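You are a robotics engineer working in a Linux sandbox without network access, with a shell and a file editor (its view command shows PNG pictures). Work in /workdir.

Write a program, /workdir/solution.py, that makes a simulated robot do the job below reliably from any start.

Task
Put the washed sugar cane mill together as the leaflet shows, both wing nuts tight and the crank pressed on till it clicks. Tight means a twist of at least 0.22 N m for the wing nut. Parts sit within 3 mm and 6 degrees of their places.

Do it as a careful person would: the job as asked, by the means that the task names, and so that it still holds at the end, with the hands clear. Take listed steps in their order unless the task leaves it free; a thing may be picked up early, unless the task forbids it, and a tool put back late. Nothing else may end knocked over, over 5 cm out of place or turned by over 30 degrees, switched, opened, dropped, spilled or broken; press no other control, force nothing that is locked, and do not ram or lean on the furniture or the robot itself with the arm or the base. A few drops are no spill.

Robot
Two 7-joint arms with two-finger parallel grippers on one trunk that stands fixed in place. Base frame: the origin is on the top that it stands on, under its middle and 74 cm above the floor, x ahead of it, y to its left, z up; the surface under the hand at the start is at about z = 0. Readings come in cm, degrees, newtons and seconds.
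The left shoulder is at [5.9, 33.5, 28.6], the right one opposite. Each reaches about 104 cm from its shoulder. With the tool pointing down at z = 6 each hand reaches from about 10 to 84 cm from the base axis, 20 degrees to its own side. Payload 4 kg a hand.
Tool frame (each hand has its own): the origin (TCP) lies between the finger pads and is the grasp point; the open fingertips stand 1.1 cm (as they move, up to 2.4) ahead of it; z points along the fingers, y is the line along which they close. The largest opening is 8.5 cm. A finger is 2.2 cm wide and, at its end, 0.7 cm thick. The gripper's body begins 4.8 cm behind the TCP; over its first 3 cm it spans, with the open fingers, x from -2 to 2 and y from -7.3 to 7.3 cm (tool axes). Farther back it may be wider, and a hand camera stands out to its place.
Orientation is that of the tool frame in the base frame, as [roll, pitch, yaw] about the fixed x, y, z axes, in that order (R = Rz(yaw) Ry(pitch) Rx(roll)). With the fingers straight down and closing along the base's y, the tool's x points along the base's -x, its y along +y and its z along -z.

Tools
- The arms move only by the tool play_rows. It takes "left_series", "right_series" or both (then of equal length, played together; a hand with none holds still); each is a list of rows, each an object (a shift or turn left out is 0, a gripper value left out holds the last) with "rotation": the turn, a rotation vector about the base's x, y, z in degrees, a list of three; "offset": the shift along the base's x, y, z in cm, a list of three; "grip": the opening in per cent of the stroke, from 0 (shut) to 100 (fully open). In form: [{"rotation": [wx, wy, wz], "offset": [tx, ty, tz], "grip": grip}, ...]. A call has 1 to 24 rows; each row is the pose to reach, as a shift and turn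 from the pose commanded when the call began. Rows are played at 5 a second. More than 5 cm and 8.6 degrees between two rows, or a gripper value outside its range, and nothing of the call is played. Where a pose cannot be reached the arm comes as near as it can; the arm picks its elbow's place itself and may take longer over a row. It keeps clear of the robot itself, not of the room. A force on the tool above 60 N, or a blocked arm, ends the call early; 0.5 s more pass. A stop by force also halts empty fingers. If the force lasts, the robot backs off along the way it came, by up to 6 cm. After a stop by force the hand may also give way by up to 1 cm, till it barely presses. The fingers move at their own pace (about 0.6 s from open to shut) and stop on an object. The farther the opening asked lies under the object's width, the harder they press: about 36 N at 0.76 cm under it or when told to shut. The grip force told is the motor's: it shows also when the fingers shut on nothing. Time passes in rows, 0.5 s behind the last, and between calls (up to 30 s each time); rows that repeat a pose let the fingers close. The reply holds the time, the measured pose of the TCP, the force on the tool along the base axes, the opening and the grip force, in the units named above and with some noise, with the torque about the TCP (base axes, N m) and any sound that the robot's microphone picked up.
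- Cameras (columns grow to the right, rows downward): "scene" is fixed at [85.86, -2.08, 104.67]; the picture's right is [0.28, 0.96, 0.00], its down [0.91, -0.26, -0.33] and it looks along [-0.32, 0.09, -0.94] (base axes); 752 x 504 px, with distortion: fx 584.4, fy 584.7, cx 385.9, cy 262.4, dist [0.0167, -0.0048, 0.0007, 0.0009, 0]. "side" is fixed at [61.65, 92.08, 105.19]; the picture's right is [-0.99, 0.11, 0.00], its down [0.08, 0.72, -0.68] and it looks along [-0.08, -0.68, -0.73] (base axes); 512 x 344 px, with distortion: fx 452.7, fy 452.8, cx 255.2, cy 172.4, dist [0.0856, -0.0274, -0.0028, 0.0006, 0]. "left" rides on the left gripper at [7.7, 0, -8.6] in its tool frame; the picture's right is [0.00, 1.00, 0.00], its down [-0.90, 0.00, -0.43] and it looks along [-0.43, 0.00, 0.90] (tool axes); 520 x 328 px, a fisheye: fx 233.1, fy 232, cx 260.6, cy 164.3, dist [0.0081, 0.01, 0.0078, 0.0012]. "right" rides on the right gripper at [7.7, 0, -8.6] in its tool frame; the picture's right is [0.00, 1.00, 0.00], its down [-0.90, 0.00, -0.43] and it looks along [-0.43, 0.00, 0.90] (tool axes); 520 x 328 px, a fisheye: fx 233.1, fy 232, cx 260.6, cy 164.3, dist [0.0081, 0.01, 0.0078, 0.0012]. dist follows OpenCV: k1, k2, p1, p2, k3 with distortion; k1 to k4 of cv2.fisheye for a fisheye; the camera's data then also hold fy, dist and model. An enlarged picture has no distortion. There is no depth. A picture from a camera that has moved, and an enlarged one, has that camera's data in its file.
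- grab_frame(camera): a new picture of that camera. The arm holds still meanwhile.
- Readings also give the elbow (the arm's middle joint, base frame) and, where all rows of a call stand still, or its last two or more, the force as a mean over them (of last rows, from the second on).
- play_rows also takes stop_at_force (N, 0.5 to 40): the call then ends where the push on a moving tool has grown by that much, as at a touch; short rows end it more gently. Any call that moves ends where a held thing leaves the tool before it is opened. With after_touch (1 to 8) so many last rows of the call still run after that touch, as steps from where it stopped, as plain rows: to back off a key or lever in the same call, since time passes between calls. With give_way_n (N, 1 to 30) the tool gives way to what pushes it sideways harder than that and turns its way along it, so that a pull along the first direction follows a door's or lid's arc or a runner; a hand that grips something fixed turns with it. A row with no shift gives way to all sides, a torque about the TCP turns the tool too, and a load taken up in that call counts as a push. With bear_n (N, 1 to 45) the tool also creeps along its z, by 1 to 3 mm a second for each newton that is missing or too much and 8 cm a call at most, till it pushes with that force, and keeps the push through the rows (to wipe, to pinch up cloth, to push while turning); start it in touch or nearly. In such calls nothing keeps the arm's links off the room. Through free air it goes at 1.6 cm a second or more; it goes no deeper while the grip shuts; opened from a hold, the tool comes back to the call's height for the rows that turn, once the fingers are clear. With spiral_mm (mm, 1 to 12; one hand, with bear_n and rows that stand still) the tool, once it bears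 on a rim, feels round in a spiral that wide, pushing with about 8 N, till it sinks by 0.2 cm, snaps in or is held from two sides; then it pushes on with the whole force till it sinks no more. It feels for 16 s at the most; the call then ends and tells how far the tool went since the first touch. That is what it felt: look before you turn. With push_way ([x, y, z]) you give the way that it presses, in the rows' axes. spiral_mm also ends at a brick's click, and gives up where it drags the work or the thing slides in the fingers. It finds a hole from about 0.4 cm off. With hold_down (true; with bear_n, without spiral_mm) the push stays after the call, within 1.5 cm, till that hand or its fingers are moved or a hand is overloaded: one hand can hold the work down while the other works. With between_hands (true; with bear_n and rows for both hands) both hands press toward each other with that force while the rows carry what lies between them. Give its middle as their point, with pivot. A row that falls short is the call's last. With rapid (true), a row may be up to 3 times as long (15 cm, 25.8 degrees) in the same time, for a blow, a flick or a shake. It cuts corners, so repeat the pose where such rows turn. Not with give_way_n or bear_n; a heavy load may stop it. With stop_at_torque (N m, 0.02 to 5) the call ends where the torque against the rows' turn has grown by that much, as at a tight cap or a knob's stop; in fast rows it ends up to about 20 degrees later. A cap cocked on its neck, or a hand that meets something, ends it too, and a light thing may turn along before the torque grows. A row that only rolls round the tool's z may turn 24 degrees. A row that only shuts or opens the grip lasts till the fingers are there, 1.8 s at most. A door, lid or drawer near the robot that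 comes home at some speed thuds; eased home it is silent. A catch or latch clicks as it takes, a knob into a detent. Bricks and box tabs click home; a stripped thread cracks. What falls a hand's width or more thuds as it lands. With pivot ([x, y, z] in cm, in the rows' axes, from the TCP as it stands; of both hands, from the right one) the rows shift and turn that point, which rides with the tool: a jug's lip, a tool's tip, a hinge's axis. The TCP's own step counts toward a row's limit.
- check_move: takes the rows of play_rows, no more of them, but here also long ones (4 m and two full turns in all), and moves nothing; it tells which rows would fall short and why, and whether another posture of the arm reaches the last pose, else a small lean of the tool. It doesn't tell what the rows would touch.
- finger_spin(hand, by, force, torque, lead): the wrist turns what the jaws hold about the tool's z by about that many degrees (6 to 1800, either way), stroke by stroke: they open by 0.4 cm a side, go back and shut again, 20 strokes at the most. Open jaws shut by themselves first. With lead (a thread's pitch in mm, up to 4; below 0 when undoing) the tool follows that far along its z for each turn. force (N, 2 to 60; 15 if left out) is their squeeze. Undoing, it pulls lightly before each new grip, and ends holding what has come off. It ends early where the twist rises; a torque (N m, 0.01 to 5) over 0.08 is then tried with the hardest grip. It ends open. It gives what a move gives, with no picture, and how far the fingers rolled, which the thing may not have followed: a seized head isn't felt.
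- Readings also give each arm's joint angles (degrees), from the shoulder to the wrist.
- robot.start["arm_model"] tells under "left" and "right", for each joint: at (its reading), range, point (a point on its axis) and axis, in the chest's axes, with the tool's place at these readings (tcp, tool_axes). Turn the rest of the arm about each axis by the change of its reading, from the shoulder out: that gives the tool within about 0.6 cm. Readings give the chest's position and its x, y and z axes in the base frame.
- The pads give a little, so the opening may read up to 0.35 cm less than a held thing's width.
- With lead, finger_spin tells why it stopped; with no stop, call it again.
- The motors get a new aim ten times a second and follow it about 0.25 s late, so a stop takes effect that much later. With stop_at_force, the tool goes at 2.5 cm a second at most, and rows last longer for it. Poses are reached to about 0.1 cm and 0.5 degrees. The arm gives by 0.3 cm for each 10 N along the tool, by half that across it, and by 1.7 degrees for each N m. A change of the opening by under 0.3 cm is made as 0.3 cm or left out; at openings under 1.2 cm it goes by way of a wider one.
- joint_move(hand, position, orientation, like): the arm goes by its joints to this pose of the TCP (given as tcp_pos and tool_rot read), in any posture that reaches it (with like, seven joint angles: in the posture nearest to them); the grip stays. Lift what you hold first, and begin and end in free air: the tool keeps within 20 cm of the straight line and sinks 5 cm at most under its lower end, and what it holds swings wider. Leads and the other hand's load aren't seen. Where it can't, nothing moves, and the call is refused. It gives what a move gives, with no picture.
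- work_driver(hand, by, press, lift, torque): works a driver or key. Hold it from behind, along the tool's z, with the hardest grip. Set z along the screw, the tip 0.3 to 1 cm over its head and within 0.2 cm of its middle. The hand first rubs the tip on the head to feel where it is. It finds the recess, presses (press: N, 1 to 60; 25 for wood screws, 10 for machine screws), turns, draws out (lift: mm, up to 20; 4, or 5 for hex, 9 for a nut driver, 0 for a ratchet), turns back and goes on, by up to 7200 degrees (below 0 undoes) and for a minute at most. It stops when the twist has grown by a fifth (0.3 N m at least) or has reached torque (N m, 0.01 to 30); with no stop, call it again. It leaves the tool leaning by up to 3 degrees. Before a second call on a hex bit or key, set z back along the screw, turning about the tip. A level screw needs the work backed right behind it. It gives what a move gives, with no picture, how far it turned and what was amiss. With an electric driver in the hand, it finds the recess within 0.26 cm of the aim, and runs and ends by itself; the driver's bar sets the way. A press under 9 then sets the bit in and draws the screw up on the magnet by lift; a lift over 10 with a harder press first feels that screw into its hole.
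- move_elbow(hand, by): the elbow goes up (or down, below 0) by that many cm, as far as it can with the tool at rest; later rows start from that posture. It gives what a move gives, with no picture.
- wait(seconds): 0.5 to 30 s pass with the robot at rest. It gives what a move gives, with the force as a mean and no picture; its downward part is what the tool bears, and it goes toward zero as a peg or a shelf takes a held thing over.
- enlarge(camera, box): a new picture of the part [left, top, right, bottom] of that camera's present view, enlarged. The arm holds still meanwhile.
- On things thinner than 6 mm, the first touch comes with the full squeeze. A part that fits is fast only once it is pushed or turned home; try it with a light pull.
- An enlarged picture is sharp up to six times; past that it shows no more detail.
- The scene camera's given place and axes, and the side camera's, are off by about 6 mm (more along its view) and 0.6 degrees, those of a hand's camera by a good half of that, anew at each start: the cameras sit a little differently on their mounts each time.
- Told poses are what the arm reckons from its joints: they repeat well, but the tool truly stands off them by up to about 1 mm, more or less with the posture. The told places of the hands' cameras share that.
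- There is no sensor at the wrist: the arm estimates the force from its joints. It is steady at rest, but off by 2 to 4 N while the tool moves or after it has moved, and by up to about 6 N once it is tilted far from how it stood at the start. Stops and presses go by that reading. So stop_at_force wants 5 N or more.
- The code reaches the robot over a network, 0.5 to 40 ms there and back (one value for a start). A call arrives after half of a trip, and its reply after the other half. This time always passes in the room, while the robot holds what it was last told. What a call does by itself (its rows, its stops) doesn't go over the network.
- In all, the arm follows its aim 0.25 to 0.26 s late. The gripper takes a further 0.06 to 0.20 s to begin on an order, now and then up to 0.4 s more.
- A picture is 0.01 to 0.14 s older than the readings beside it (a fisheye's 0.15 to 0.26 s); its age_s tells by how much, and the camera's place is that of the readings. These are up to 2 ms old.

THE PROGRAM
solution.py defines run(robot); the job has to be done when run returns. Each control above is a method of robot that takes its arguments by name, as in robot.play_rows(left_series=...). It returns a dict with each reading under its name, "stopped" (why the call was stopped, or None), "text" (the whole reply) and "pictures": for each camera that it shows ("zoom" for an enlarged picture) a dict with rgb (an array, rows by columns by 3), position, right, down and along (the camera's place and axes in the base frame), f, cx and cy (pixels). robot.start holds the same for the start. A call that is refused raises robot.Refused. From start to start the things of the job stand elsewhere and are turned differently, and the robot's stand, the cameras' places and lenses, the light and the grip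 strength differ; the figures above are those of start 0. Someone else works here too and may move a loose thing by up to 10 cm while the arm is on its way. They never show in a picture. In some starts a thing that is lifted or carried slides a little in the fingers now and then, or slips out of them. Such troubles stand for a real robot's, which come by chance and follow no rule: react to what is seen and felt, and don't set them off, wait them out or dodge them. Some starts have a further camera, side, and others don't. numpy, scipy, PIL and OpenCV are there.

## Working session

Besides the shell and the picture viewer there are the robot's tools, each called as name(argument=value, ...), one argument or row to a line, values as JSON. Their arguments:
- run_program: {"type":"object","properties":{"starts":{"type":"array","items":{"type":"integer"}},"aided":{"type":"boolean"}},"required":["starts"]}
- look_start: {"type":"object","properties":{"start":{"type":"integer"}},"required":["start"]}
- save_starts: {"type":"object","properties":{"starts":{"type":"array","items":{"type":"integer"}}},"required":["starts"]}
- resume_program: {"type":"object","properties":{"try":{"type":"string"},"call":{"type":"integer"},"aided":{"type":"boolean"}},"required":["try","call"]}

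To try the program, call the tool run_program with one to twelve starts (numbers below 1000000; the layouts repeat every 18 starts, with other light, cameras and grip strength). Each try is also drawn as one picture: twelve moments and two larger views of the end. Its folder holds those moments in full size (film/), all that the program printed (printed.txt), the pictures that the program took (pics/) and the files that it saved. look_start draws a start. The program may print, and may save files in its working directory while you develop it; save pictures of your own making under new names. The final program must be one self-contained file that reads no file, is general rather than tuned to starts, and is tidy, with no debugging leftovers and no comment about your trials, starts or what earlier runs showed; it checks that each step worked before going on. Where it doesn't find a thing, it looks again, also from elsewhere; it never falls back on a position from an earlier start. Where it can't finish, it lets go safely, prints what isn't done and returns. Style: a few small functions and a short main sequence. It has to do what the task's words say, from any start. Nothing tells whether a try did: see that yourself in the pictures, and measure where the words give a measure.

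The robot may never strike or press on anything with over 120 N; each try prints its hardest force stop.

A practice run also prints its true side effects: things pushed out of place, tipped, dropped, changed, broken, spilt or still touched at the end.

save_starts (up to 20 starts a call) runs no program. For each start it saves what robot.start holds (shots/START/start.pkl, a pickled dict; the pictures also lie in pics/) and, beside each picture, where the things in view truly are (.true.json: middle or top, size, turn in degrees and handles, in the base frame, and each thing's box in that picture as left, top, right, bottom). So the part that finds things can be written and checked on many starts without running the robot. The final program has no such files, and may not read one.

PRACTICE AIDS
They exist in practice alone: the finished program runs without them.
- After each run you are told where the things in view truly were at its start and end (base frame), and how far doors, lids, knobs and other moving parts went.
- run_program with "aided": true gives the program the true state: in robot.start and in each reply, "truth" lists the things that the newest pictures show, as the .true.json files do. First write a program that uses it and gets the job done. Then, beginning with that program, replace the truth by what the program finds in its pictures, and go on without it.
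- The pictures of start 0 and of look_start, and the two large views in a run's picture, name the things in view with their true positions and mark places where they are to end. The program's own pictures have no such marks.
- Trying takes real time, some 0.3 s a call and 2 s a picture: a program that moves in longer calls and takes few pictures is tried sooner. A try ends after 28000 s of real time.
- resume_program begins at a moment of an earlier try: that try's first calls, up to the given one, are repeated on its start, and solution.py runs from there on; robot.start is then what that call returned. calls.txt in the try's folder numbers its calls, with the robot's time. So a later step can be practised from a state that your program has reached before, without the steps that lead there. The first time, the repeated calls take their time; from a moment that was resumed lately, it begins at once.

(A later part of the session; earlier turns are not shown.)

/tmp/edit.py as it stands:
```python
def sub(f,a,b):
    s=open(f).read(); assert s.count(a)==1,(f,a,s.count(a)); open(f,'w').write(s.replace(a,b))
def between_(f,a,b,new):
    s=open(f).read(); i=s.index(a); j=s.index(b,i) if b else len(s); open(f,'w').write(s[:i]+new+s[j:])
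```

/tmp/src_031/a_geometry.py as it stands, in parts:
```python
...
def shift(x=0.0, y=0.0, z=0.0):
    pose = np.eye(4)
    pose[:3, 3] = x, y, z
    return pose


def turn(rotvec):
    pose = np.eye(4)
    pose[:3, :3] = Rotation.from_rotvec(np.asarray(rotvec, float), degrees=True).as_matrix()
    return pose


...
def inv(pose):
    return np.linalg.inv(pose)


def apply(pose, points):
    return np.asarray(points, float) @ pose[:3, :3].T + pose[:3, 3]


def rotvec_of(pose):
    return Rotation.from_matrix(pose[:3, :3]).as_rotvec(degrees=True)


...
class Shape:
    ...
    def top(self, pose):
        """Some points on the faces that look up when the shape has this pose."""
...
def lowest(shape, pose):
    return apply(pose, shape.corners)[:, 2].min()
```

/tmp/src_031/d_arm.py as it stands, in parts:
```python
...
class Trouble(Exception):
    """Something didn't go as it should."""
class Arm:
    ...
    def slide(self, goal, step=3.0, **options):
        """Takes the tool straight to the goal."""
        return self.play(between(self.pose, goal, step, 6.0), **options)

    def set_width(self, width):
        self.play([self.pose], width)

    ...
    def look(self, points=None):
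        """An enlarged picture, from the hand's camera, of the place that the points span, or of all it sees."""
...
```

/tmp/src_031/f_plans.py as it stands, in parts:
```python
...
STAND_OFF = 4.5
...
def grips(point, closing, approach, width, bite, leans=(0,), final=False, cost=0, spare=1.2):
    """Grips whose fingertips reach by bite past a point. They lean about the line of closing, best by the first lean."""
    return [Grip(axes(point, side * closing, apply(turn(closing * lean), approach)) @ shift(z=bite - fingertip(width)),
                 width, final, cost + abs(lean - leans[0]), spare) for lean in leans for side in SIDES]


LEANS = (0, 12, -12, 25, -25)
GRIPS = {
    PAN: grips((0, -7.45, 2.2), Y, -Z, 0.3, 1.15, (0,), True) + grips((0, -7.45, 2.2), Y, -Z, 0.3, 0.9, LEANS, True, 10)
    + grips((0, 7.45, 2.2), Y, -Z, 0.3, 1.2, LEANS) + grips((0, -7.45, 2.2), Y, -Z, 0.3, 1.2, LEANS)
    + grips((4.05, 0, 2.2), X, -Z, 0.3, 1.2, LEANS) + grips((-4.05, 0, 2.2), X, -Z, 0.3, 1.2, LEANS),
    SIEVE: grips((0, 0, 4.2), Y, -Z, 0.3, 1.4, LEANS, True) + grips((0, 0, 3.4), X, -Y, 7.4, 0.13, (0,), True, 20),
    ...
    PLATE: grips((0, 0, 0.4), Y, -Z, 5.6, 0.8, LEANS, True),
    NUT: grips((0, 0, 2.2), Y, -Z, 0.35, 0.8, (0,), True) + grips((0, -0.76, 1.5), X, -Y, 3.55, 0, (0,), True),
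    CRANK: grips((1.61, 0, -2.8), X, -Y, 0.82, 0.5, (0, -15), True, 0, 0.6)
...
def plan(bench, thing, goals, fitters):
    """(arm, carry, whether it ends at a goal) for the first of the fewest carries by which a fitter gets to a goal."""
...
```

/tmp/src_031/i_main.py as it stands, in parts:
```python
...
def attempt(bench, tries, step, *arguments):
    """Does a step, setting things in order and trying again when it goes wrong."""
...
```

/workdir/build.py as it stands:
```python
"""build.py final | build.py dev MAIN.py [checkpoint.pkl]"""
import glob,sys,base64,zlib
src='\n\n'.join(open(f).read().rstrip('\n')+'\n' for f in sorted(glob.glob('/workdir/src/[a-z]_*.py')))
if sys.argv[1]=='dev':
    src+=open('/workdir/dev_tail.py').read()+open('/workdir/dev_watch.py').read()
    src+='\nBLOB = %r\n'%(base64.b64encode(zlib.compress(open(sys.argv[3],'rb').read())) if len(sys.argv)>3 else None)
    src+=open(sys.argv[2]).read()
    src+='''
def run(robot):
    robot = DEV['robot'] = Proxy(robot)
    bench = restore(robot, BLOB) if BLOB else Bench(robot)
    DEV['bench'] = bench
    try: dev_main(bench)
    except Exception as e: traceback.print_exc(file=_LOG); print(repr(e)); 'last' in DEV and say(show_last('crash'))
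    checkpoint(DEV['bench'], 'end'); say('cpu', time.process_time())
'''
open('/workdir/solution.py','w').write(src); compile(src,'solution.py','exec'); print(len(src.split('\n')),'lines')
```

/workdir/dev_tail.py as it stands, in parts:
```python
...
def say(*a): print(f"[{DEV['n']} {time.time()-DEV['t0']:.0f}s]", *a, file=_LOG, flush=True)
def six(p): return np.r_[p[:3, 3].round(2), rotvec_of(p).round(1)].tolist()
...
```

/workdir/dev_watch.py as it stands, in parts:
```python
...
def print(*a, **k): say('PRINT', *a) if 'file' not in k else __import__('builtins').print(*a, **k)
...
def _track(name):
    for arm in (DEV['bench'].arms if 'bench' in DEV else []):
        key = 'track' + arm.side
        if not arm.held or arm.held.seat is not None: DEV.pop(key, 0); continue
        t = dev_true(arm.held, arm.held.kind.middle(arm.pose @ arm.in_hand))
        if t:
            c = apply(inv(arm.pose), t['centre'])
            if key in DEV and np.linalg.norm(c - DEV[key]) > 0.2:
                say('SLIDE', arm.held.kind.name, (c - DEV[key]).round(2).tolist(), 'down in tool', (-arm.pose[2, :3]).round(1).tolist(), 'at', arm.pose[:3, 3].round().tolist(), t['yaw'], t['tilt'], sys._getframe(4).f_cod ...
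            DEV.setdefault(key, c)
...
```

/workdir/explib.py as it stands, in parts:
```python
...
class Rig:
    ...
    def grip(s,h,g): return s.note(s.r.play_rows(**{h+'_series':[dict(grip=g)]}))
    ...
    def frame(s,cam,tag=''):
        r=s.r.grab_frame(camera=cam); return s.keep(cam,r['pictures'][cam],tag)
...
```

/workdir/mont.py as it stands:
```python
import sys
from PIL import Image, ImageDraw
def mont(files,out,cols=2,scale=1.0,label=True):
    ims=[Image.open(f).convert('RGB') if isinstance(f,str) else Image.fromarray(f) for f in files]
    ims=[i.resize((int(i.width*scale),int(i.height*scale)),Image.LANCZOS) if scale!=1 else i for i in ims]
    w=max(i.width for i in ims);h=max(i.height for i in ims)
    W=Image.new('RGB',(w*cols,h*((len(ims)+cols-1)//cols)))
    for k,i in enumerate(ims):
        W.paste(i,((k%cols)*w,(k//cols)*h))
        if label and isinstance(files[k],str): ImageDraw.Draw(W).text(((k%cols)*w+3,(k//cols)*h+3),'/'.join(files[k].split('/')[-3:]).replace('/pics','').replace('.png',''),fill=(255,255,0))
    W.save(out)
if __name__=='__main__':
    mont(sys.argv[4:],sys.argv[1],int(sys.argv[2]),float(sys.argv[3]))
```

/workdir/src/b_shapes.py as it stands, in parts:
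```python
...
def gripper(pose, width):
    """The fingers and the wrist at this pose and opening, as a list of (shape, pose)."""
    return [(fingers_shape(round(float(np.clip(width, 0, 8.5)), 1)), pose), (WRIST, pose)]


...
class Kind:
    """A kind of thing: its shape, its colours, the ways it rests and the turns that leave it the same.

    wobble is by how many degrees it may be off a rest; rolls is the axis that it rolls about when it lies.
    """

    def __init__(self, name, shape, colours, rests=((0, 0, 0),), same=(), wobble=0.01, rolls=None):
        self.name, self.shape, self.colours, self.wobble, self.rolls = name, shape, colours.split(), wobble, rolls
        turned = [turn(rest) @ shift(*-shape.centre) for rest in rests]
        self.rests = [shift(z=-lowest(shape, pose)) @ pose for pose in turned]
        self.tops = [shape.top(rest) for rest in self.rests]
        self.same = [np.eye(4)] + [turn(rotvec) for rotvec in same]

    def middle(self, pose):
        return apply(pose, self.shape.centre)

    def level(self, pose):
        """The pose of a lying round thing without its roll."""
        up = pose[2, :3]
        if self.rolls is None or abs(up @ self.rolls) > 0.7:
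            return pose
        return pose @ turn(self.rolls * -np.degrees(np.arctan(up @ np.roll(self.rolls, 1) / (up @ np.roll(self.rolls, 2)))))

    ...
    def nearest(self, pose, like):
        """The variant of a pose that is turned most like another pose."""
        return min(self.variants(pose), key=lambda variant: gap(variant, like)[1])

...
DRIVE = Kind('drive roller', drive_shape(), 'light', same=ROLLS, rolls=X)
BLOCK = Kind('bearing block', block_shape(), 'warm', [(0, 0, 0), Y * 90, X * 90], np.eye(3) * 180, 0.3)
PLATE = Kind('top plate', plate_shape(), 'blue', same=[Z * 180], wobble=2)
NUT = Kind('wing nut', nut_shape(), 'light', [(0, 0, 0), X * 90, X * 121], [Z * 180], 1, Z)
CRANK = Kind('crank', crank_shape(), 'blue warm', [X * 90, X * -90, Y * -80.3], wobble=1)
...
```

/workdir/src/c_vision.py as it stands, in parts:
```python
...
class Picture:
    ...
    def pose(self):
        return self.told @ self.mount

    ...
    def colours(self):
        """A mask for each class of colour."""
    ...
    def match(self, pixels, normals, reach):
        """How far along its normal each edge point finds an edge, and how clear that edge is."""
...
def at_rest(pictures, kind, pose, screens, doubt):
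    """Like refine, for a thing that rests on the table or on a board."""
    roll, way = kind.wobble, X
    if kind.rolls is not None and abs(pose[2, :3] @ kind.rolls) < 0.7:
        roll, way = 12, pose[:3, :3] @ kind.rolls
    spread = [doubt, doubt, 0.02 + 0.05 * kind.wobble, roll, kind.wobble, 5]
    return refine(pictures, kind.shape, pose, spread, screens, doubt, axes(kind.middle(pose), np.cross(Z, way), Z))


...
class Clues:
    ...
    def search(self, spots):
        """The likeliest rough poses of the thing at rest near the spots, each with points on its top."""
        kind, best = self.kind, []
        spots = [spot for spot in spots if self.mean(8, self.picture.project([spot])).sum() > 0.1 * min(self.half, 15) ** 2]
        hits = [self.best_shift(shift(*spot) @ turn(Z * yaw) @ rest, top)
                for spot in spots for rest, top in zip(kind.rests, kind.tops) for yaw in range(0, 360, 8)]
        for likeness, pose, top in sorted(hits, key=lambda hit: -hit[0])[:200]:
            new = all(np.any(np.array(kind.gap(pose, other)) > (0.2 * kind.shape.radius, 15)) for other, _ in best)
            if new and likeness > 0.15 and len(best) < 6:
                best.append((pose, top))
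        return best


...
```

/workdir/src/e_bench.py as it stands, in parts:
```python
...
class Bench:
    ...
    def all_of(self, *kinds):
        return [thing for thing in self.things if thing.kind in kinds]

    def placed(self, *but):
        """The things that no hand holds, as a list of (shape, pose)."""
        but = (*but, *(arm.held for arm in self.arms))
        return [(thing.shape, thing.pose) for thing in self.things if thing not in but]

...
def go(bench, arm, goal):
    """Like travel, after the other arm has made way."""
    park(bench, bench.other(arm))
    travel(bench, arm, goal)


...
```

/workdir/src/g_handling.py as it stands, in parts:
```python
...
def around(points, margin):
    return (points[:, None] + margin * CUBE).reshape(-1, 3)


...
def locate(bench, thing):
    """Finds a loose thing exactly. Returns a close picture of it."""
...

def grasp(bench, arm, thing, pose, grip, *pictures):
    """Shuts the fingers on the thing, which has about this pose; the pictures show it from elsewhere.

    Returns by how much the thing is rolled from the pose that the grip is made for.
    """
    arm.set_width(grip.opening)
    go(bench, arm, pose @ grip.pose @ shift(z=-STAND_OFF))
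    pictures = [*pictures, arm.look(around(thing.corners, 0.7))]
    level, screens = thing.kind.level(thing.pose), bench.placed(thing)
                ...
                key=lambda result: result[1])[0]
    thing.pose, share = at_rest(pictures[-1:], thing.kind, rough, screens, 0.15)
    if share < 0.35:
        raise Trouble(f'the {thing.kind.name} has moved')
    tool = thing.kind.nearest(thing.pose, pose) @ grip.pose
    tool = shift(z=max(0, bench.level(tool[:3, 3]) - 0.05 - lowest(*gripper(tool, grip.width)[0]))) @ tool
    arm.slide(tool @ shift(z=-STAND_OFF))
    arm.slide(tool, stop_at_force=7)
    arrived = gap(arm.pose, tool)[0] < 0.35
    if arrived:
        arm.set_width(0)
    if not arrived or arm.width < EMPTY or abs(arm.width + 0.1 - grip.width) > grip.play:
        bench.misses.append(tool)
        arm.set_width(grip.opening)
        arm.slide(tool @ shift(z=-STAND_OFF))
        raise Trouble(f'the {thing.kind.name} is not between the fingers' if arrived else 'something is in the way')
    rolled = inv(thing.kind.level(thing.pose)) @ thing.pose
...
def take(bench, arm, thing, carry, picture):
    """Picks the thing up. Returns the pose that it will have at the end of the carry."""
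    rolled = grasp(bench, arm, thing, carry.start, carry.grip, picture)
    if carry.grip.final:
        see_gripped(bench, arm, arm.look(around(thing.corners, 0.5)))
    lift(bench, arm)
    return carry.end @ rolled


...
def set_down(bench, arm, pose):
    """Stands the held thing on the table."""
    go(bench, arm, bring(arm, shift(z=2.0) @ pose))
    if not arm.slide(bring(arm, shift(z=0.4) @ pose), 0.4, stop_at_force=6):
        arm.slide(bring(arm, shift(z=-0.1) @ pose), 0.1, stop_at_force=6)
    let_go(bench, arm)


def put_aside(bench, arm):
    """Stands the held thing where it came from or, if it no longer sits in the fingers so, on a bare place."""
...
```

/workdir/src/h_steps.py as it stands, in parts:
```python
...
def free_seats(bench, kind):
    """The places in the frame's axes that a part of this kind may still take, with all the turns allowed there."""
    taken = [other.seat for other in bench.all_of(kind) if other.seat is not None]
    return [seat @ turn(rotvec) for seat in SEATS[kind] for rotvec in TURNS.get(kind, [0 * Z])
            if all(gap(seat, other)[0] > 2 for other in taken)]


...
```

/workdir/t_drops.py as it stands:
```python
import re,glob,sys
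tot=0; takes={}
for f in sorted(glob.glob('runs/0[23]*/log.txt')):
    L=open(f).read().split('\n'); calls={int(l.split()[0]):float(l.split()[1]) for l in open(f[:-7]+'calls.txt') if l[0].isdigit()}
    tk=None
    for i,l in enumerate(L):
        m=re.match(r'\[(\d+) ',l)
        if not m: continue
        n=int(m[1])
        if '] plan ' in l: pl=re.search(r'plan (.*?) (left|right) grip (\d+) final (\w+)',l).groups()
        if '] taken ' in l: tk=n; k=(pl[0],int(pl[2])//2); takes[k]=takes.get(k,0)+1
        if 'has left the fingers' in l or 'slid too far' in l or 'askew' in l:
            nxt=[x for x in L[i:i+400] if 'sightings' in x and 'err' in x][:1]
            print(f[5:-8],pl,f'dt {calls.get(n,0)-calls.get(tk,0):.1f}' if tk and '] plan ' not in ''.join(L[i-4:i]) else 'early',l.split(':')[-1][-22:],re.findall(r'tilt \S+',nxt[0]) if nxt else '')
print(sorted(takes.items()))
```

```bash
cd /workdir && cat > t_tips.py <<'E'
import re,glob,sys
for f in sorted(glob.glob('runs/0[23]*/log.txt')):
    L=open(f).read().split('\n'); calls={int(l.split()[0]):float(l.split()[1]) for l in open(f[:-7]+'calls.txt') if l[0].isdigit()}
    cur=None
    for i,l in enumerate(L):
        m=re.match(r'\[(\d+) ',l)
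        if not m: continue
        n=int(m[1])
        if '] plan ' in l: pl=re.search(r'plan (.*?) (left|right) grip (\d+) final (\w+)',l).groups()
        if 'shut to' in l: t0=calls.get(n,0)
        if '] taken wing nut' in l and int(pl[2]) in (2,3):
            ih=eval(l.split('in hand')[1]); cur=[f[5:-8],f'w {re.search(r"width (\S+)",l)[1]} F {re.search(r"force (\S+)",l)[1]} roll {ih[3]}']; roll=ih[3]; ts=t0
        elif cur and 'held wing nut moved' in l:
            d=eval(re.search(r'moved (\[.*?\])',l)[1]); roll+=d[0]; cur.append(f'{calls.get(n,0)-ts:.0f}s:{roll:.0f}'+(f'/{d[1]:.0f}' if abs(d[1])>3 else ''))
        elif cur and ('SLIDE' in l): cur.append(f'SLIDE@{calls.get(n,0)-ts:.0f}s')
        elif cur and ('PRINT' in l or 'let go at' in l):
            cur.append(('ok' if 'let go' in l else l.split(':')[-1][-22:])+f'@{calls.get(n,0)-ts:.0f}s'); print(*cur); cur=None
E
python3 t_tips.py; python3 t_drops.py | tail -20
```

```text
024_start4 w 3.53 F 36.0 roll 17.6 ok@17s
029_start37 w 3.52 F 33.3 roll 17.7 ok@18s
029_start38 w 3.52 F 41.7 roll 17.6 ok@21s
029_start38 w 3.52 F 41.1 roll -17.8 ok@19s
030_start39 w 3.51 F 36.6 roll 18.6 17s:19 21s:19 ok@23s
030_start40 w 3.53 F 29.2 roll -18.3 15s:-18 18s:-18 ok@26s
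030_start40 w 3.6 F 30.0 roll 1.1 ok@14s
030_start40 w 3.55 F 29.5 roll 16.8 14s:18 17s:17 20s:17 ok@27s
030_start42 w 3.52 F 31.4 roll -17.0 12s:-18 16s:-18 ok@18s
030_start44 w 3.56 F 38.8 roll 18.5 10s:19 14s:19 ok@20s
030_start44 w 3.53 F 39.1 roll 18.2 t has left the fingers@10s
030_start44 w 3.53 F 39.7 roll 18.2 12s:19 15s:19 ok@18s
030_start45 w 3.51 F 37.2 roll -14.8 16s:-18 19s:-16 21s:-16 ok@32s
030_start45 w 3.51 F 37.9 roll 17.0 me is not where it was@14s
030_start45 w 3.51 F 36.7 roll 16.7 12s:18 16s:19 ok@18s
030_start47 w 3.55 F 36.9 roll -15.7 16s:-17 20s:-17 ok@22s
030_start47 w 3.51 F 36.3 roll -17.4 10s:-18 14s:-19 t has left the fingers@16s
031_start49 w 3.53 F 35.2 roll 17.7 14s:17 17s:19 20s:19 SLIDE@23s ok@23s
031_start52 w 3.51 F 36.0 roll 18.7 13s:19 SLIDE@16s 17s:19 ok@19s
031_start54 w 3.52 F 35.3 roll -17.6 14s:-19 18s:-20 ok@20s
031_start55 w 3.52 F 33.9 roll 19.0 12s:18 16s:18 ok@18s
032_start57 w 3.52 F 42.7 roll -18.5 16s:-20 20s:-19 ok@22s
032_start58 w 3.56 F 37.8 roll -0.3 13s:5 16s:8 18s:9 ok@21s
032_start58 w 3.52 F 37.8 roll 18.4 SLIDE@8s 12s:18/56 too far in the fingers@12s
032_start58 w 3.52 F 37.4 roll 17.6 SLIDE@9s was stopped on its way@9s
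032_start59 w 3.53 F 34.9 roll -16.1 11s:-18 14s:-18 ok@17s
032_start59 w 3.56 F 34.7 roll 0.4 ok@13s
032_start59 w 3.56 F 34.4 roll 17.4 SLIDE@7s 9s:17 13s:17 15s:17 ok@17s
032_start60 w 3.52 F 30.1 roll -17.7 11s:-19 15s:-19 ok@17s
032_start61 w 3.55 F 37.0 roll 15.9 15s:17 18s:17 ok@20s
032_start61 w 3.6 F 36.4 roll 0.9 14s:2 17s:1 19s:1 ok@22s
032_start62 w 3.52 F 32.6 roll 17.7 10s:19 13s:20 ok@15s
032_start62 w 3.52 F 32.4 roll 18.6 ok@13s
032_start62 w 3.55 F 33.2 roll 17.0 10s:18 13s:18 ok@15s
032_start63 w 3.52 F 34.8 roll 17.9 t has left the fingers@12s
032_start64 w 3.51 F 31.9 roll 18.2 14s:19 17s:19 19s:19 ok@22s
032_start64 w 3.55 F 32.1 roll -0.5 SLIDE@12s 14s:-4 18s:-3 ok@20s
032_start65 w 3.52 F 38.0 roll -17.2 11s:-18 15s:-18 ok@17s
032_start65 w 3.52 F 37.4 roll -16.2 16s:-18 20s:-18 ok@22s
029_start37 ('crank', 'left', '20', 'False') dt 8.5 k has left the fingers ['tilt 89.9/90']
030_start44 ('wing nut', 'left', '3', 'False') dt 7.1 t has left the fingers ['tilt 90.1/90']
030_start44 ('crank', 'left', '21', 'False') dt 3.1 k has left the fingers ['tilt 90.3/90']
030_start47 ('juice pan', 'right', '11', 'True') early n has left the fingers ['tilt 0.3/0']
030_start47 ('wing nut', 'right', '3', 'True') dt 60.0 t has left the fingers ['tilt 88.9/90']
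030_start47 ('wing nut', 'left', '3', 'True') dt 13.4 t has left the fingers ['tilt 0.3/0']
031_start50 ('top plate', 'right', '2', 'True') dt 5.0 e has left the fingers ['tilt 0.9/4']
031_start50 ('top plate', 'right', '2', 'True') dt 1.9 e has left the fingers ['tilt 1.5/0']
032_start58 ('sieve', 'right', '0', 'True') dt 43.6 e has left the fingers ['tilt 0.0/0']
032_start58 ('wing nut', 'right', '3', 'True') dt 8.9 too far in the fingers ['tilt 0.5/90']
032_start58 ('wing nut', 'right', '3', 'True') dt 8.0 t has left the fingers ['tilt 0.2/47']
032_start63 ('wing nut', 'right', '3', 'True') dt 9.6 t has left the fingers ['tilt 0.3/180']
032_start64 ('sieve', 'right', '0', 'True') dt 1.7 e has left the fingers ['tilt 0.0/0']
[(('bearing block', 0), 52), (('bearing block', 2), 3), (('bearing block', 6), 1), (('bearing block', 7), 2), (('crank', 0), 13), (('crank', 1), 1), (('crank', 5), 1), (('crank', 10), 6), (('crank', 11), 3), (('crank', 15), 1), (('drive roller', 0), 21), (('drive roller', 2), 5), (('juice pan', 0), 23), (('juice pan', 2), 4), (('lower roller', 0), 20), (('lower roller', 1), 6), (('lower roller', 2), 1), (('sieve', 0), 27), (('top plate', 0), 24), (('top plate', 1), 4), (('wing nut', 0), 8), (('wing nut', 1), 39), (('wing nut', 2), 8), (('wing nut', 4), 1), (('wing nut', 5), 1), (('wing nut', 6), 5)]
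```

```bash
cd /workdir && grep -H "SLIDE" runs/03*/log.txt | sed 's/runs\/0//; s/\/log.txt:\[[0-9]* [0-9]*s\] SLIDE//; s/, /,/g; s/down in tool/g/; s/_start/_/' | cut -c1-110 | head -70
```

```text
30_39 juice pan [-0.02,-0.05,0.2] g [-0.2,-0.0,1.0] at [48.0,3.0,27.0] 164.0 1 go
30_39 sieve [0.05,0.05,0.38] g [0.0,0.0,1.0] at [47.0,-1.0,22.0] 164.0 0 go
30_39 lower roller [0.13,0.05,0.27] g [0.2,-0.0,1.0] at [46.0,-8.0,16.0] 167.0 84 line_up
30_39 bearing block [0.08,-0.02,0.21] g [-0.0,-0.0,1.0] at [50.0,-10.0,18.0] 164.0 0 line_up
30_39 top plate [0.01,-0.12,0.65] g [-0.0,0.0,1.0] at [45.0,-8.0,20.0] 164.0 0 go
30_40 juice pan [0.09,0.09,0.3] g [0.0,-0.0,1.0] at [43.0,-40.0,7.0] 90.0 2 take
30_40 crank [0.62,0.0,1.63] g [0.5,0.0,0.9] at [55.0,51.0,6.0] -120.0 33 take
30_40 crank [1.41,-0.07,1.42] g [-0.6,-0.4,0.7] at [52.0,12.0,24.0] -83.0 126 go
30_40 crank [1.19,-0.01,-2.14] g [-0.0,-0.0,1.0] at [46.0,4.0,12.0] -82.0 135 line_up
30_40 crank [-0.4,0.01,-0.03] g [-0.0,-0.0,1.0] at [46.0,4.0,15.0] -82.0 131 free_hands
30_42 juice pan [-0.06,-0.03,0.2] g [-0.0,-0.0,1.0] at [70.0,-32.0,7.0] -41.0 1 take
30_42 bearing block [-0.21,0.0,-0.01] g [-0.0,-0.0,1.0] at [46.0,-11.0,21.0] 127.0 3 go
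30_43 juice pan [-0.04,0.0,0.22] g [-0.0,-0.0,1.0] at [59.0,-7.0,20.0] 73.0 1 go
30_44 bearing block [-0.04,-0.12,0.32] g [0.0,-0.0,1.0] at [44.0,4.0,21.0] -84.0 1 go
30_44 crank [-0.17,-0.07,0.24] g [-0.6,-0.3,0.7] at [54.0,44.0,8.0] 67.0 20 go
30_45 juice pan [0.1,0.01,0.25] g [0.0,0.0,1.0] at [50.0,2.0,20.0] 140.0 1 go
30_45 crank [-0.18,0.08,0.3] g [-0.1,-0.1,1.0] at [63.0,-3.0,10.0] -72.0 67 go
30_45 crank [0.02,-0.09,0.24] g [-0.8,-0.0,0.6] at [33.0,2.0,27.0] -32.0 94 go
30_45 crank [0.06,0.01,0.21] g [-0.7,-0.0,0.7] at [35.0,-0.0,12.0] 36.0 90 press_on
30_46 juice pan [0.09,-0.02,0.2] g [-0.2,-0.0,1.0] at [54.0,1.0,22.0] 125.0 1 go
30_47 juice pan [0.02,-0.12,0.2] g [0.0,0.0,1.0] at [51.0,3.0,22.0] 125.0 2 go
30_47 lower roller [0.37,-0.0,0.26] g [0.0,0.2,1.0] at [41.0,-4.0,20.0] 35.0 90 go
30_47 top plate [-0.06,0.07,0.43] g [0.0,-0.0,1.0] at [42.0,-4.0,20.0] -55.0 1 go
30_47 wing nut [0.02,0.02,0.24] g [0.0,-0.0,1.0] at [40.0,1.0,21.0] 135.0 1 go
30_47 crank [-0.02,0.05,0.26] g [0.8,-0.1,0.6] at [51.0,-49.0,9.0] 177.0 12 go
30_47 crank [0.54,-0.03,1.68] g [0.5,0.0,0.9] at [56.0,-48.0,6.0] -175.0 33 take
30_47 crank [2.0,-0.02,1.76] g [0.3,-0.8,0.6] at [75.0,-27.0,44.0] -48.0 78 go
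30_47 crank [-0.2,-0.08,-0.08] g [-0.8,0.0,0.6] at [34.0,7.0,27.0] -54.0 147 press_on
30_47 crank [0.99,0.09,-2.08] g [0.1,-0.0,1.0] at [35.0,6.0,12.0] -58.0 125 line_up
30_47 crank [-1.64,0.02,-0.23] g [-0.1,-0.6,0.8] at [71.0,-18.0,35.0] -12.0 115 go
31_49 juice pan [0.03,0.07,0.2] g [-0.0,-0.0,1.0] at [76.0,-29.0,7.0] -22.0 2 lift
31_49 wing nut [-0.1,-0.05,-0.29] g [1.0,-0.0,0.0] at [43.0,-12.0,16.0] 118.0 0 ease_in
31_50 juice pan [-0.07,0.1,0.88] g [0.0,-0.1,1.0] at [36.0,-46.0,7.0] -49.0 5 lift
31_50 juice pan [-0.13,-0.05,0.63] g [-0.5,-0.1,0.9] at [53.0,-7.0,30.0] 67.0 28 go
31_50 juice pan [0.1,-0.02,-0.26] g [-0.1,0.0,1.0] at [53.0,3.0,6.0] 112.0 1 ease_in
31_50 bearing block [-0.01,-0.03,0.25] g [-0.0,0.0,1.0] at [40.0,4.0,21.0] -68.0 0 go
31_50 top plate [0.16,0.03,2.95] g [0.1,-0.0,1.0] at [35.0,-26.0,6.0] 0.0 4 lift
31_51 juice pan [0.05,-0.02,0.23] g [0.0,-0.0,1.0] at [53.0,3.0,20.0] 152.0 1 go
31_52 juice pan [0.08,-0.14,0.19] g [0.0,0.1,1.0] at [59.0,5.0,33.0] 109.0 9 go
31_52 lower roller [0.11,0.17,0.08] g [-0.0,0.2,1.0] at [48.0,2.0,20.0] -165.0 90 go
31_52 bearing block [-0.06,0.2,0.01] g [0.0,0.0,1.0] at [46.0,7.0,21.0] 109.0 0 go
31_52 wing nut [-0.12,-0.17,-0.06] g [1.0,0.0,-0.0] at [48.0,9.0,17.0] -9.0 1 lower_in
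31_54 juice pan [0.17,-0.12,0.24] g [-0.0,-0.0,1.0] at [53.0,3.0,24.0] 116.0 2 go
31_54 sieve [-0.15,0.05,0.58] g [0.0,0.0,1.0] at [53.0,-1.0,20.0] -91.0 1 go
31_54 top plate [-0.14,-0.11,0.59] g [-0.0,-0.0,1.0] at [43.0,-2.0,20.0] 116.0 0 go
31_55 juice pan [-0.01,-0.1,0.18] g [0.0,-0.0,1.0] at [57.0,-6.0,24.0] 69.0 1 go
32_57 juice pan [0.04,-0.06,0.19] g [-0.2,-0.0,1.0] at [48.0,3.0,6.0] 164.0 0 line_up
32_58 juice pan [-0.08,0.01,0.21] g [-0.0,0.0,1.0] at [60.0,-5.0,17.0] 102.0 1 lower_in
32_58 bearing block [0.01,-0.05,0.2] g [0.0,-0.0,1.0] at [50.0,-13.0,21.0] 103.0 0 go
32_58 top plate [-0.07,-0.18,0.09] g [0.1,-0.0,1.0] at [47.0,-14.0,21.0] -115.0 5 go
32_58 wing nut [0.14,0.04,-1.82] g [0.9,0.1,0.4] at [34.0,-6.0,20.0] 107.0 11 go
32_58 wing nut [-0.02,0.04,-0.21] g [-0.0,0.0,1.0] at [54.0,-37.0,4.0] 134.0 72 set_down
32_58 wing nut [11.14,0.28,11.03] g [1.0,-0.0,0.0] at [48.0,-15.0,27.0] -19.0 0 go
32_59 juice pan [0.02,0.09,0.18] g [0.0,-0.0,1.0] at [58.0,-30.0,7.0] 90.0 1 lift
32_59 wing nut [-0.17,-0.04,-0.1] g [1.0,-0.0,-0.0] at [45.0,-1.0,27.0] 165.0 1 go
32_60 juice pan [-0.03,0.04,0.22] g [-0.0,-0.0,1.0] at [70.0,-32.0,7.0] -42.0 2 lift
32_61 lower roller [0.46,0.02,0.2] g [-0.0,0.2,1.0] at [48.0,-4.0,20.0] 163.0 90 go
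32_61 top plate [-0.09,-0.03,0.37] g [-0.0,-0.0,1.0] at [48.0,-4.0,20.0] 73.0 0 go
32_63 juice pan [-0.03,-0.03,0.23] g [-0.0,-0.0,1.0] at [50.0,2.0,20.0] 139.0 1 go
32_63 lower roller [0.02,0.02,0.23] g [0.0,0.2,1.0] at [43.0,-7.0,16.0] -137.0 89 line_up
32_63 bearing block [0.07,0.07,0.22] g [0.2,-0.0,1.0] at [54.0,-40.0,6.0] -90.0 0 go
32_64 juice pan [0.05,-0.07,1.19] g [-0.2,-0.0,1.0] at [54.0,1.0,22.0] 127.0 6 go
32_64 top plate [0.22,-0.03,0.03] g [-0.0,-0.0,1.0] at [45.0,-6.0,20.0] -55.0 0 go
32_64 wing nut [-0.03,-0.18,0.08] g [1.0,-0.0,-0.0] at [42.0,0.0,27.0] 55.0 4 go
32_65 juice pan [-0.12,-0.03,1.0] g [-0.0,-0.0,1.0] at [51.0,3.0,22.0] 124.0 4 go
32_65 juice pan [-0.04,0.0,0.24] g [-0.0,0.0,1.0] at [51.0,2.0,8.0] 124.0 6 line_up
32_65 juice pan [-0.02,-0.13,0.26] g [-0.0,-0.0,1.0] at [51.0,2.0,8.0] 124.0 8 line_up
32_65 juice pan [-0.04,0.19,-0.78] g [-0.1,-0.0,1.0] at [51.0,2.0,7.0] 124.0 3 ease_in
32_65 sieve [0.09,0.0,0.26] g [0.0,0.0,1.0] at [48.0,0.0,10.0] -55.0 0 line_up
32_65 crank [-0.1,-0.02,0.18] g [-0.0,0.0,1.0] at [34.0,2.0,12.0] -144.0 90 g
```

```bash
cd /workdir && grep -n "sieve" runs/032_start57/log.txt | grep fig | head -8 | cut -c1-150; ls runs/032_start57/ | grep -i "inspect" | head -4; cat figs.py; cat /tmp/edit.py
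```

```text
65:[120 282s]    <genexpr> ['sieve'] moved [-0.01, -0.0, 0.0, -0.0, -0.0, 0.0] share 0.8 fig 20 err [0.04, -0.07, 0.0] yaw 135.0/135.0 tilt 0.0/0 (cal
66:[120 282s]    <genexpr> ['sieve'] moved [-0.01, -0.0, 0.0, -0.0, -0.0, 0.0] share 0.8 fig 21 err [0.04, -0.07, 0.0] yaw 135.0/135.0 tilt 0.0/0 (cal
67:[120 282s]    grasp ['sieve'] moved [-0.01, -0.01, -0.0, -0.0, 0.0, 0.3] share 0.86 fig 22 err [0.03, -0.08, 0.0] yaw 135.3/135.0 tilt 0.0/0 (call 
69:[125 287s]    held sieve moved [0.0, 0.0, 0.0] [-0.08, 0.02, 0.0] fig 23 toolerr [0.0, 0.07, 0.09] bias -0.06 err [0.03, -0.1, -0.09] yaw 135.3/135
73:[131 295s]    held sieve moved [-0.2, 0.0, 0.0] [-0.0, 0.01, 0.0] fig 25 toolerr [-0.1, 0.06, 0.12] bias -0.06 err [-0.01, -0.03, -0.12] yaw 164.4/
75:[134 300s]    held sieve moved [-0.0, 0.0, -0.0] [-0.0, -0.01, -0.0] fig 27 toolerr [-0.03, -0.03, 0.09] bias -0.06 err [-0.02, 0.04, -0.09] yaw 16
77:[140 307s]    seen_in ['sieve'] moved [-0.06, -0.04, -0.27, -0.4, 1.7, 0.3] share 0.89 fig 28 err [-0.17, -0.04, -0.27] yaw 164.4/164.0 tilt 1.7/0 
d0073_006_inspect.jpg
d0115_019_inspect.jpg
d0147_029_inspect.jpg
d0180_039_inspect.jpg
import sys,glob
from mont import mont
import cv2,numpy as np
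run=glob.glob(f'runs/{sys.argv[1]}*')[0]; ims=[]
for n in sys.argv[4:]:
    im=cv2.imread(glob.glob(f'{run}/d*_{int(n):03d}_*.jpg')[0])[...,::-1]
    for k in range(0,im.shape[1],520):
        p=np.ascontiguousarray(im[:520,k:k+520]); cv2.putText(p,n,(4,18),0,.6,(255,255,0),1); ims.append(p)
mont(ims,'/tmp/a.png',int(sys.argv[2]),float(sys.argv[3]))
def sub(f,a,b):
    s=open(f).read(); assert s.count(a)==1,(f,a,s.count(a)); open(f,'w').write(s.replace(a,b))
def between_(f,a,b,new):
    s=open(f).read(); i=s.index(a); j=s.index(b,i) if b else len(s); open(f,'w').write(s[:i]+new+s[j:])
```

```bash
cd /workdir && python3 figs.py 032_start57 3 0.9 19 22 28; python3 - <<'E'
import cv2,glob
print([f for f in glob.glob('runs/032_start57/*') if 'pkl' not in f and 'jpg' not in f])
E
```

```text
['runs/032_start57/log.txt', 'runs/032_start57/film', 'runs/032_start57/calls.txt', 'runs/032_start57/solution.py', 'runs/032_start57/printed.txt', 'runs/032_start57/pics', 'runs/032_start57/film.png']
```

View /tmp/a.png

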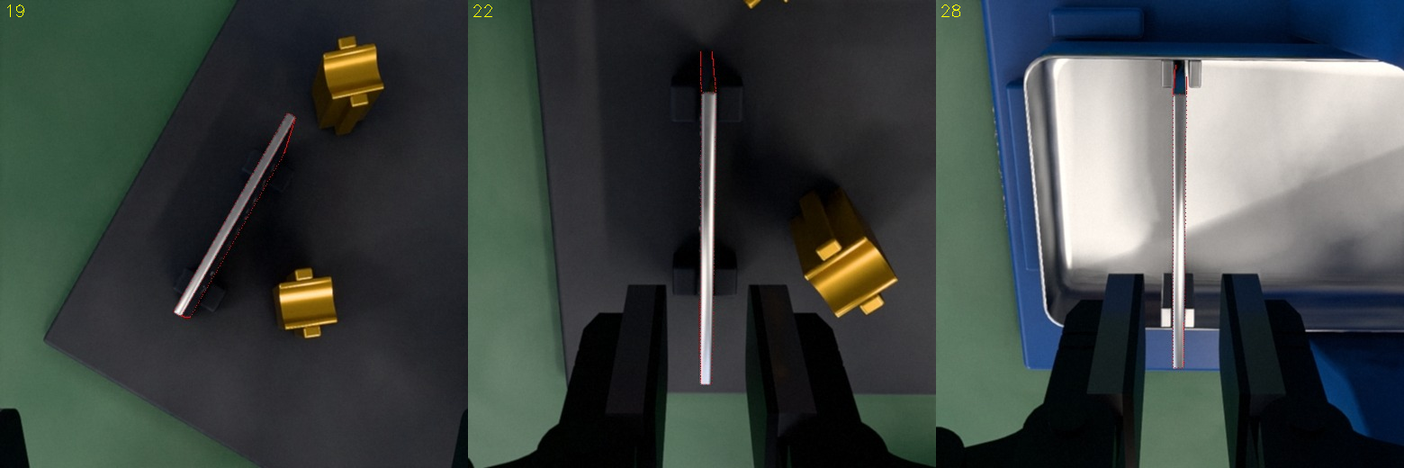

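```bash
cd /workdir && cp -r src old/src_032 && python3 - <<'E'
exec(open('/tmp/edit.py').read())
f='src/b_shapes.py'
sub(f,'''    wobble is by how many degrees it may be off a rest; rolls is the axis that it rolls about when it lies.
    """

    def __init__(self, name, shape, colours, rests=((0, 0, 0),), same=(), wobble=0.01, rolls=None):
        self.name, self.shape, self.colours, self.wobble, self.rolls = name, shape, colours.split(), wobble, rolls
        turned = [turn(rest) @ shift(*-shape.centre) for rest in rests]
        self.rests = [shift(z=-lowest(shape, pose)) @ pose for pose in turned]
        self.tops = [shape.top(rest) for rest in self.rests]
''','''    wobble is by how many degrees it may be off a rest; rolls is the axis that it rolls about when it lies;
    falls are further ways in which it may come to rest when it is dropped.
    """

    def __init__(self, name, shape, colours, rests=((0, 0, 0),), same=(), wobble=0.01, rolls=None, falls=()):
        self.name, self.shape, self.colours, self.wobble, self.rolls = name, shape, colours.split(), wobble, rolls
        turned = [turn(rotvec) @ shift(*-shape.centre) for rotvec in (*rests, *falls)]
        poses = [shift(z=-lowest(shape, pose)) @ pose for pose in turned]
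        self.rests, self.looks = poses[:len(rests)], [(pose, shape.top(pose)) for pose in poses]
''')
sub(f,"np.eye(3) * 180, 0.3)","np.eye(3) * 180, 0.3,\n             falls=[rotvec_of(turn(Y * 32) @ turn(X * 90))])")
sub(f,"same=[Z * 180], wobble=2)","same=[Z * 180], wobble=2, falls=[X * 36, X * 180])")
sub(f,"[Z * 180], 1, Z)","[Z * 180], 1, Z, [X * 180, Y * 50])")
sub('src/c_vision.py',"for rest, top in zip(kind.rests, kind.tops) for yaw","for rest, top in kind.looks for yaw")
f='src/f_plans.py'
sub(f,'''LEANS = (0, 12, -12, 25, -25)
''','''LEANS = (0, 12, -12, 25, -25)
WING_TIPS = grips((0, -0.76, 1.5), X, -Y, 3.55, 0, (0,), True)
# A lying nut may rest on one wing tip. Before it is taken by its tips, the fingers press both wings level.
WING_PRESS = dict(zip(WING_TIPS, grips((0, 0.28, 0.1), X, -Y, 2.2, 0, spare=0)))
''')
sub(f," + grips((0, -0.76, 1.5), X, -Y, 3.55, 0, (0,), True),"," + WING_TIPS,")
f='src/g_handling.py'
between_(f,'def grasp(','    arrived = gap','''def reach_for(bench, arm, thing, pose, grip, *pictures):
    """Brings the open fingers to the thing, which has about this pose; the pictures show it from elsewhere.

    Returns the pose that the tool was sent to.
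    """
    arm.set_width(grip.opening)
    go(bench, arm, pose @ grip.pose @ shift(z=-STAND_OFF))
    pictures = [*pictures, arm.look(around(thing.corners, 0.7))]
    level, screens = thing.kind.level(thing.pose), bench.placed(thing)
    rough = max((at_rest(pictures, thing.kind, start, screens, 0.6) for start in (thing.pose, level @ inv(thing.pose) @ level)),
                key=lambda result: result[1])[0]
    thing.pose, share = at_rest(pictures[-1:], thing.kind, rough, screens, 0.15)
    if share < 0.35:
        raise Trouble(f'the {thing.kind.name} has moved')
    tool = thing.kind.nearest(thing.pose, pose) @ grip.pose
    tool = shift(z=max(0, bench.level(tool[:3, 3]) - 0.05 - lowest(*gripper(tool, grip.width)[0]))) @ tool
    arm.slide(tool @ shift(z=-STAND_OFF))
    arm.slide(tool, stop_at_force=7)
    return tool


def grasp(bench, arm, thing, pose, grip, *pictures):
    """Shuts the fingers on the thing. Returns by how much it is rolled from the pose that the grip is made for."""
    tool = reach_for(bench, arm, thing, pose, grip, *pictures)
''')
sub(f,'''    rolled = grasp(bench, arm, thing, carry.start, carry.grip, picture)
''','''    pictures = [picture]
    if carry.grip in WING_PRESS:
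        arm.slide(reach_for(bench, arm, thing, carry.start, WING_PRESS[carry.grip], picture) @ shift(z=-2), 0.5)
        thing.pose, pictures = NUT.level(thing.pose), []
    rolled = grasp(bench, arm, thing, carry.start, carry.grip, *pictures)
''')
E
cat > m_nuts.py <<'E'
def dev_main(bench):
    attempt(bench, 3, survey)
    for nut in bench.all_of(NUT):
        for k in range(2):
            picture = locate(bench, nut)
            goals = [bench.frame.pose @ seat for seat in free_seats(bench, NUT)]
            arm, carry, final = plan(bench, nut, goals, bench.arms)
            say('PRINT roll before', six(inv(NUT.level(nut.pose)) @ nut.pose)[3:], 'final', final)
            end = take(bench, arm, nut, carry, picture)
            say('PRINT in hand', six(arm.in_hand @ carry.grip.pose), arm.width)
            if not final: set_down(bench, arm, end); continue
            put_aside(bench, arm); break
E
python3 build.py dev m_nuts.py; python3 - <<'E'
exec(open('/workdir/offline.py').read())
for k in (BLOCK,PLATE,NUT):
    for p,t in k.looks: print(k.name,p[2].round(2),len(t), np.sort(apply(p,k.shape.corners)[:,2])[:6].round(2))
E
```

```text
1923 lines
bearing block [0.  0.  1.  1.6] 50 [0. 0. 0. 0. 0. 0.]
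bearing block [-1.   0.   0.   0.9] 50 [0. 0. 0. 0. 0. 0.]
bearing block [0.   1.   0.   1.19] 50 [0.   0.   0.   0.   0.02 0.02]
bearing block [-0.53  0.85  0.    1.13] 50 [0.   0.   0.01 0.01 0.01 0.01]
top plate [0.  0.  1.  1.5] 50 [0.  0.  0.  0.  1.5 1.5]
top plate [0.   0.59 0.81 1.65] 50 [0.   0.   0.01 0.01 0.66 0.66]
top plate [ 0.   0.  -1.   0.8] 50 [0.  0.  0.  0.  0.8 0.8]
wing nut [0. 0. 1. 0.] 50 [0. 0. 0. 0. 0. 0.]
wing nut [0.   1.   0.   0.76] 50 [0.   0.   0.03 0.03 0.03 0.03]
wing nut [ 0.    0.86 -0.52  1.3 ] 50 [0.   0.   0.01 0.03 0.03 0.03]
wing nut [ 0.    0.   -1.    2.23] 50 [0.   0.   0.   0.   0.05 0.05]
wing nut [-0.77  0.    0.64  0.58] 50 [-0.    0.    0.    0.02  0.02  0.08]
```

```bash
cd /workdir && python3 - <<'E'
exec(open('/tmp/edit.py').read())
f='src/b_shapes.py'
between_(f,'    def level(self, pose):','        return pose @ turn(self.rolls','''    def can_roll(self, pose):
        return self.rolls is not None and abs(pose[2, :3] @ self.rolls) < 0.3

    def level(self, pose):
        """The pose of a lying round thing without its roll."""
        if not self.can_roll(pose):
            return pose
        up = pose[2, :3]
''')
sub(f,"Y * 50]","Y * 49]")
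sub('src/c_vision.py',"if kind.rolls is not None and abs(pose[2, :3] @ kind.rolls) < 0.7:","if kind.can_roll(pose):")
E
python3 build.py dev m_nuts.py; python3 t_plan.py NUT 0 1 3 2>&1 | cut -c1-200
```

```text
1926 lines
<string>:764: UserWarning: Gimbal lock detected. Setting third angle to zero since it is not possible to uniquely determine all angles.
0 yaw 117 | nut r3(109) | nut lP@50,17(374) l3(90) rows 436 slack (6, 'right', [38.0, 39.0, 68.0, 70.0, 106.0, -34.0])
1 yaw 69 | nut lP@53,46(406) l3(93) | nut l0(40) rows 354 slack (10, 'left', [17.0, 27.0, 120.0, -50.0, 24.0, 92.0])
3 yaw 164 | nut r3(122) | nut r0(40) rows 395 slack (11, 'right', [77.0, 30.0, 106.0, -55.0, 101.0, -76.0])
```

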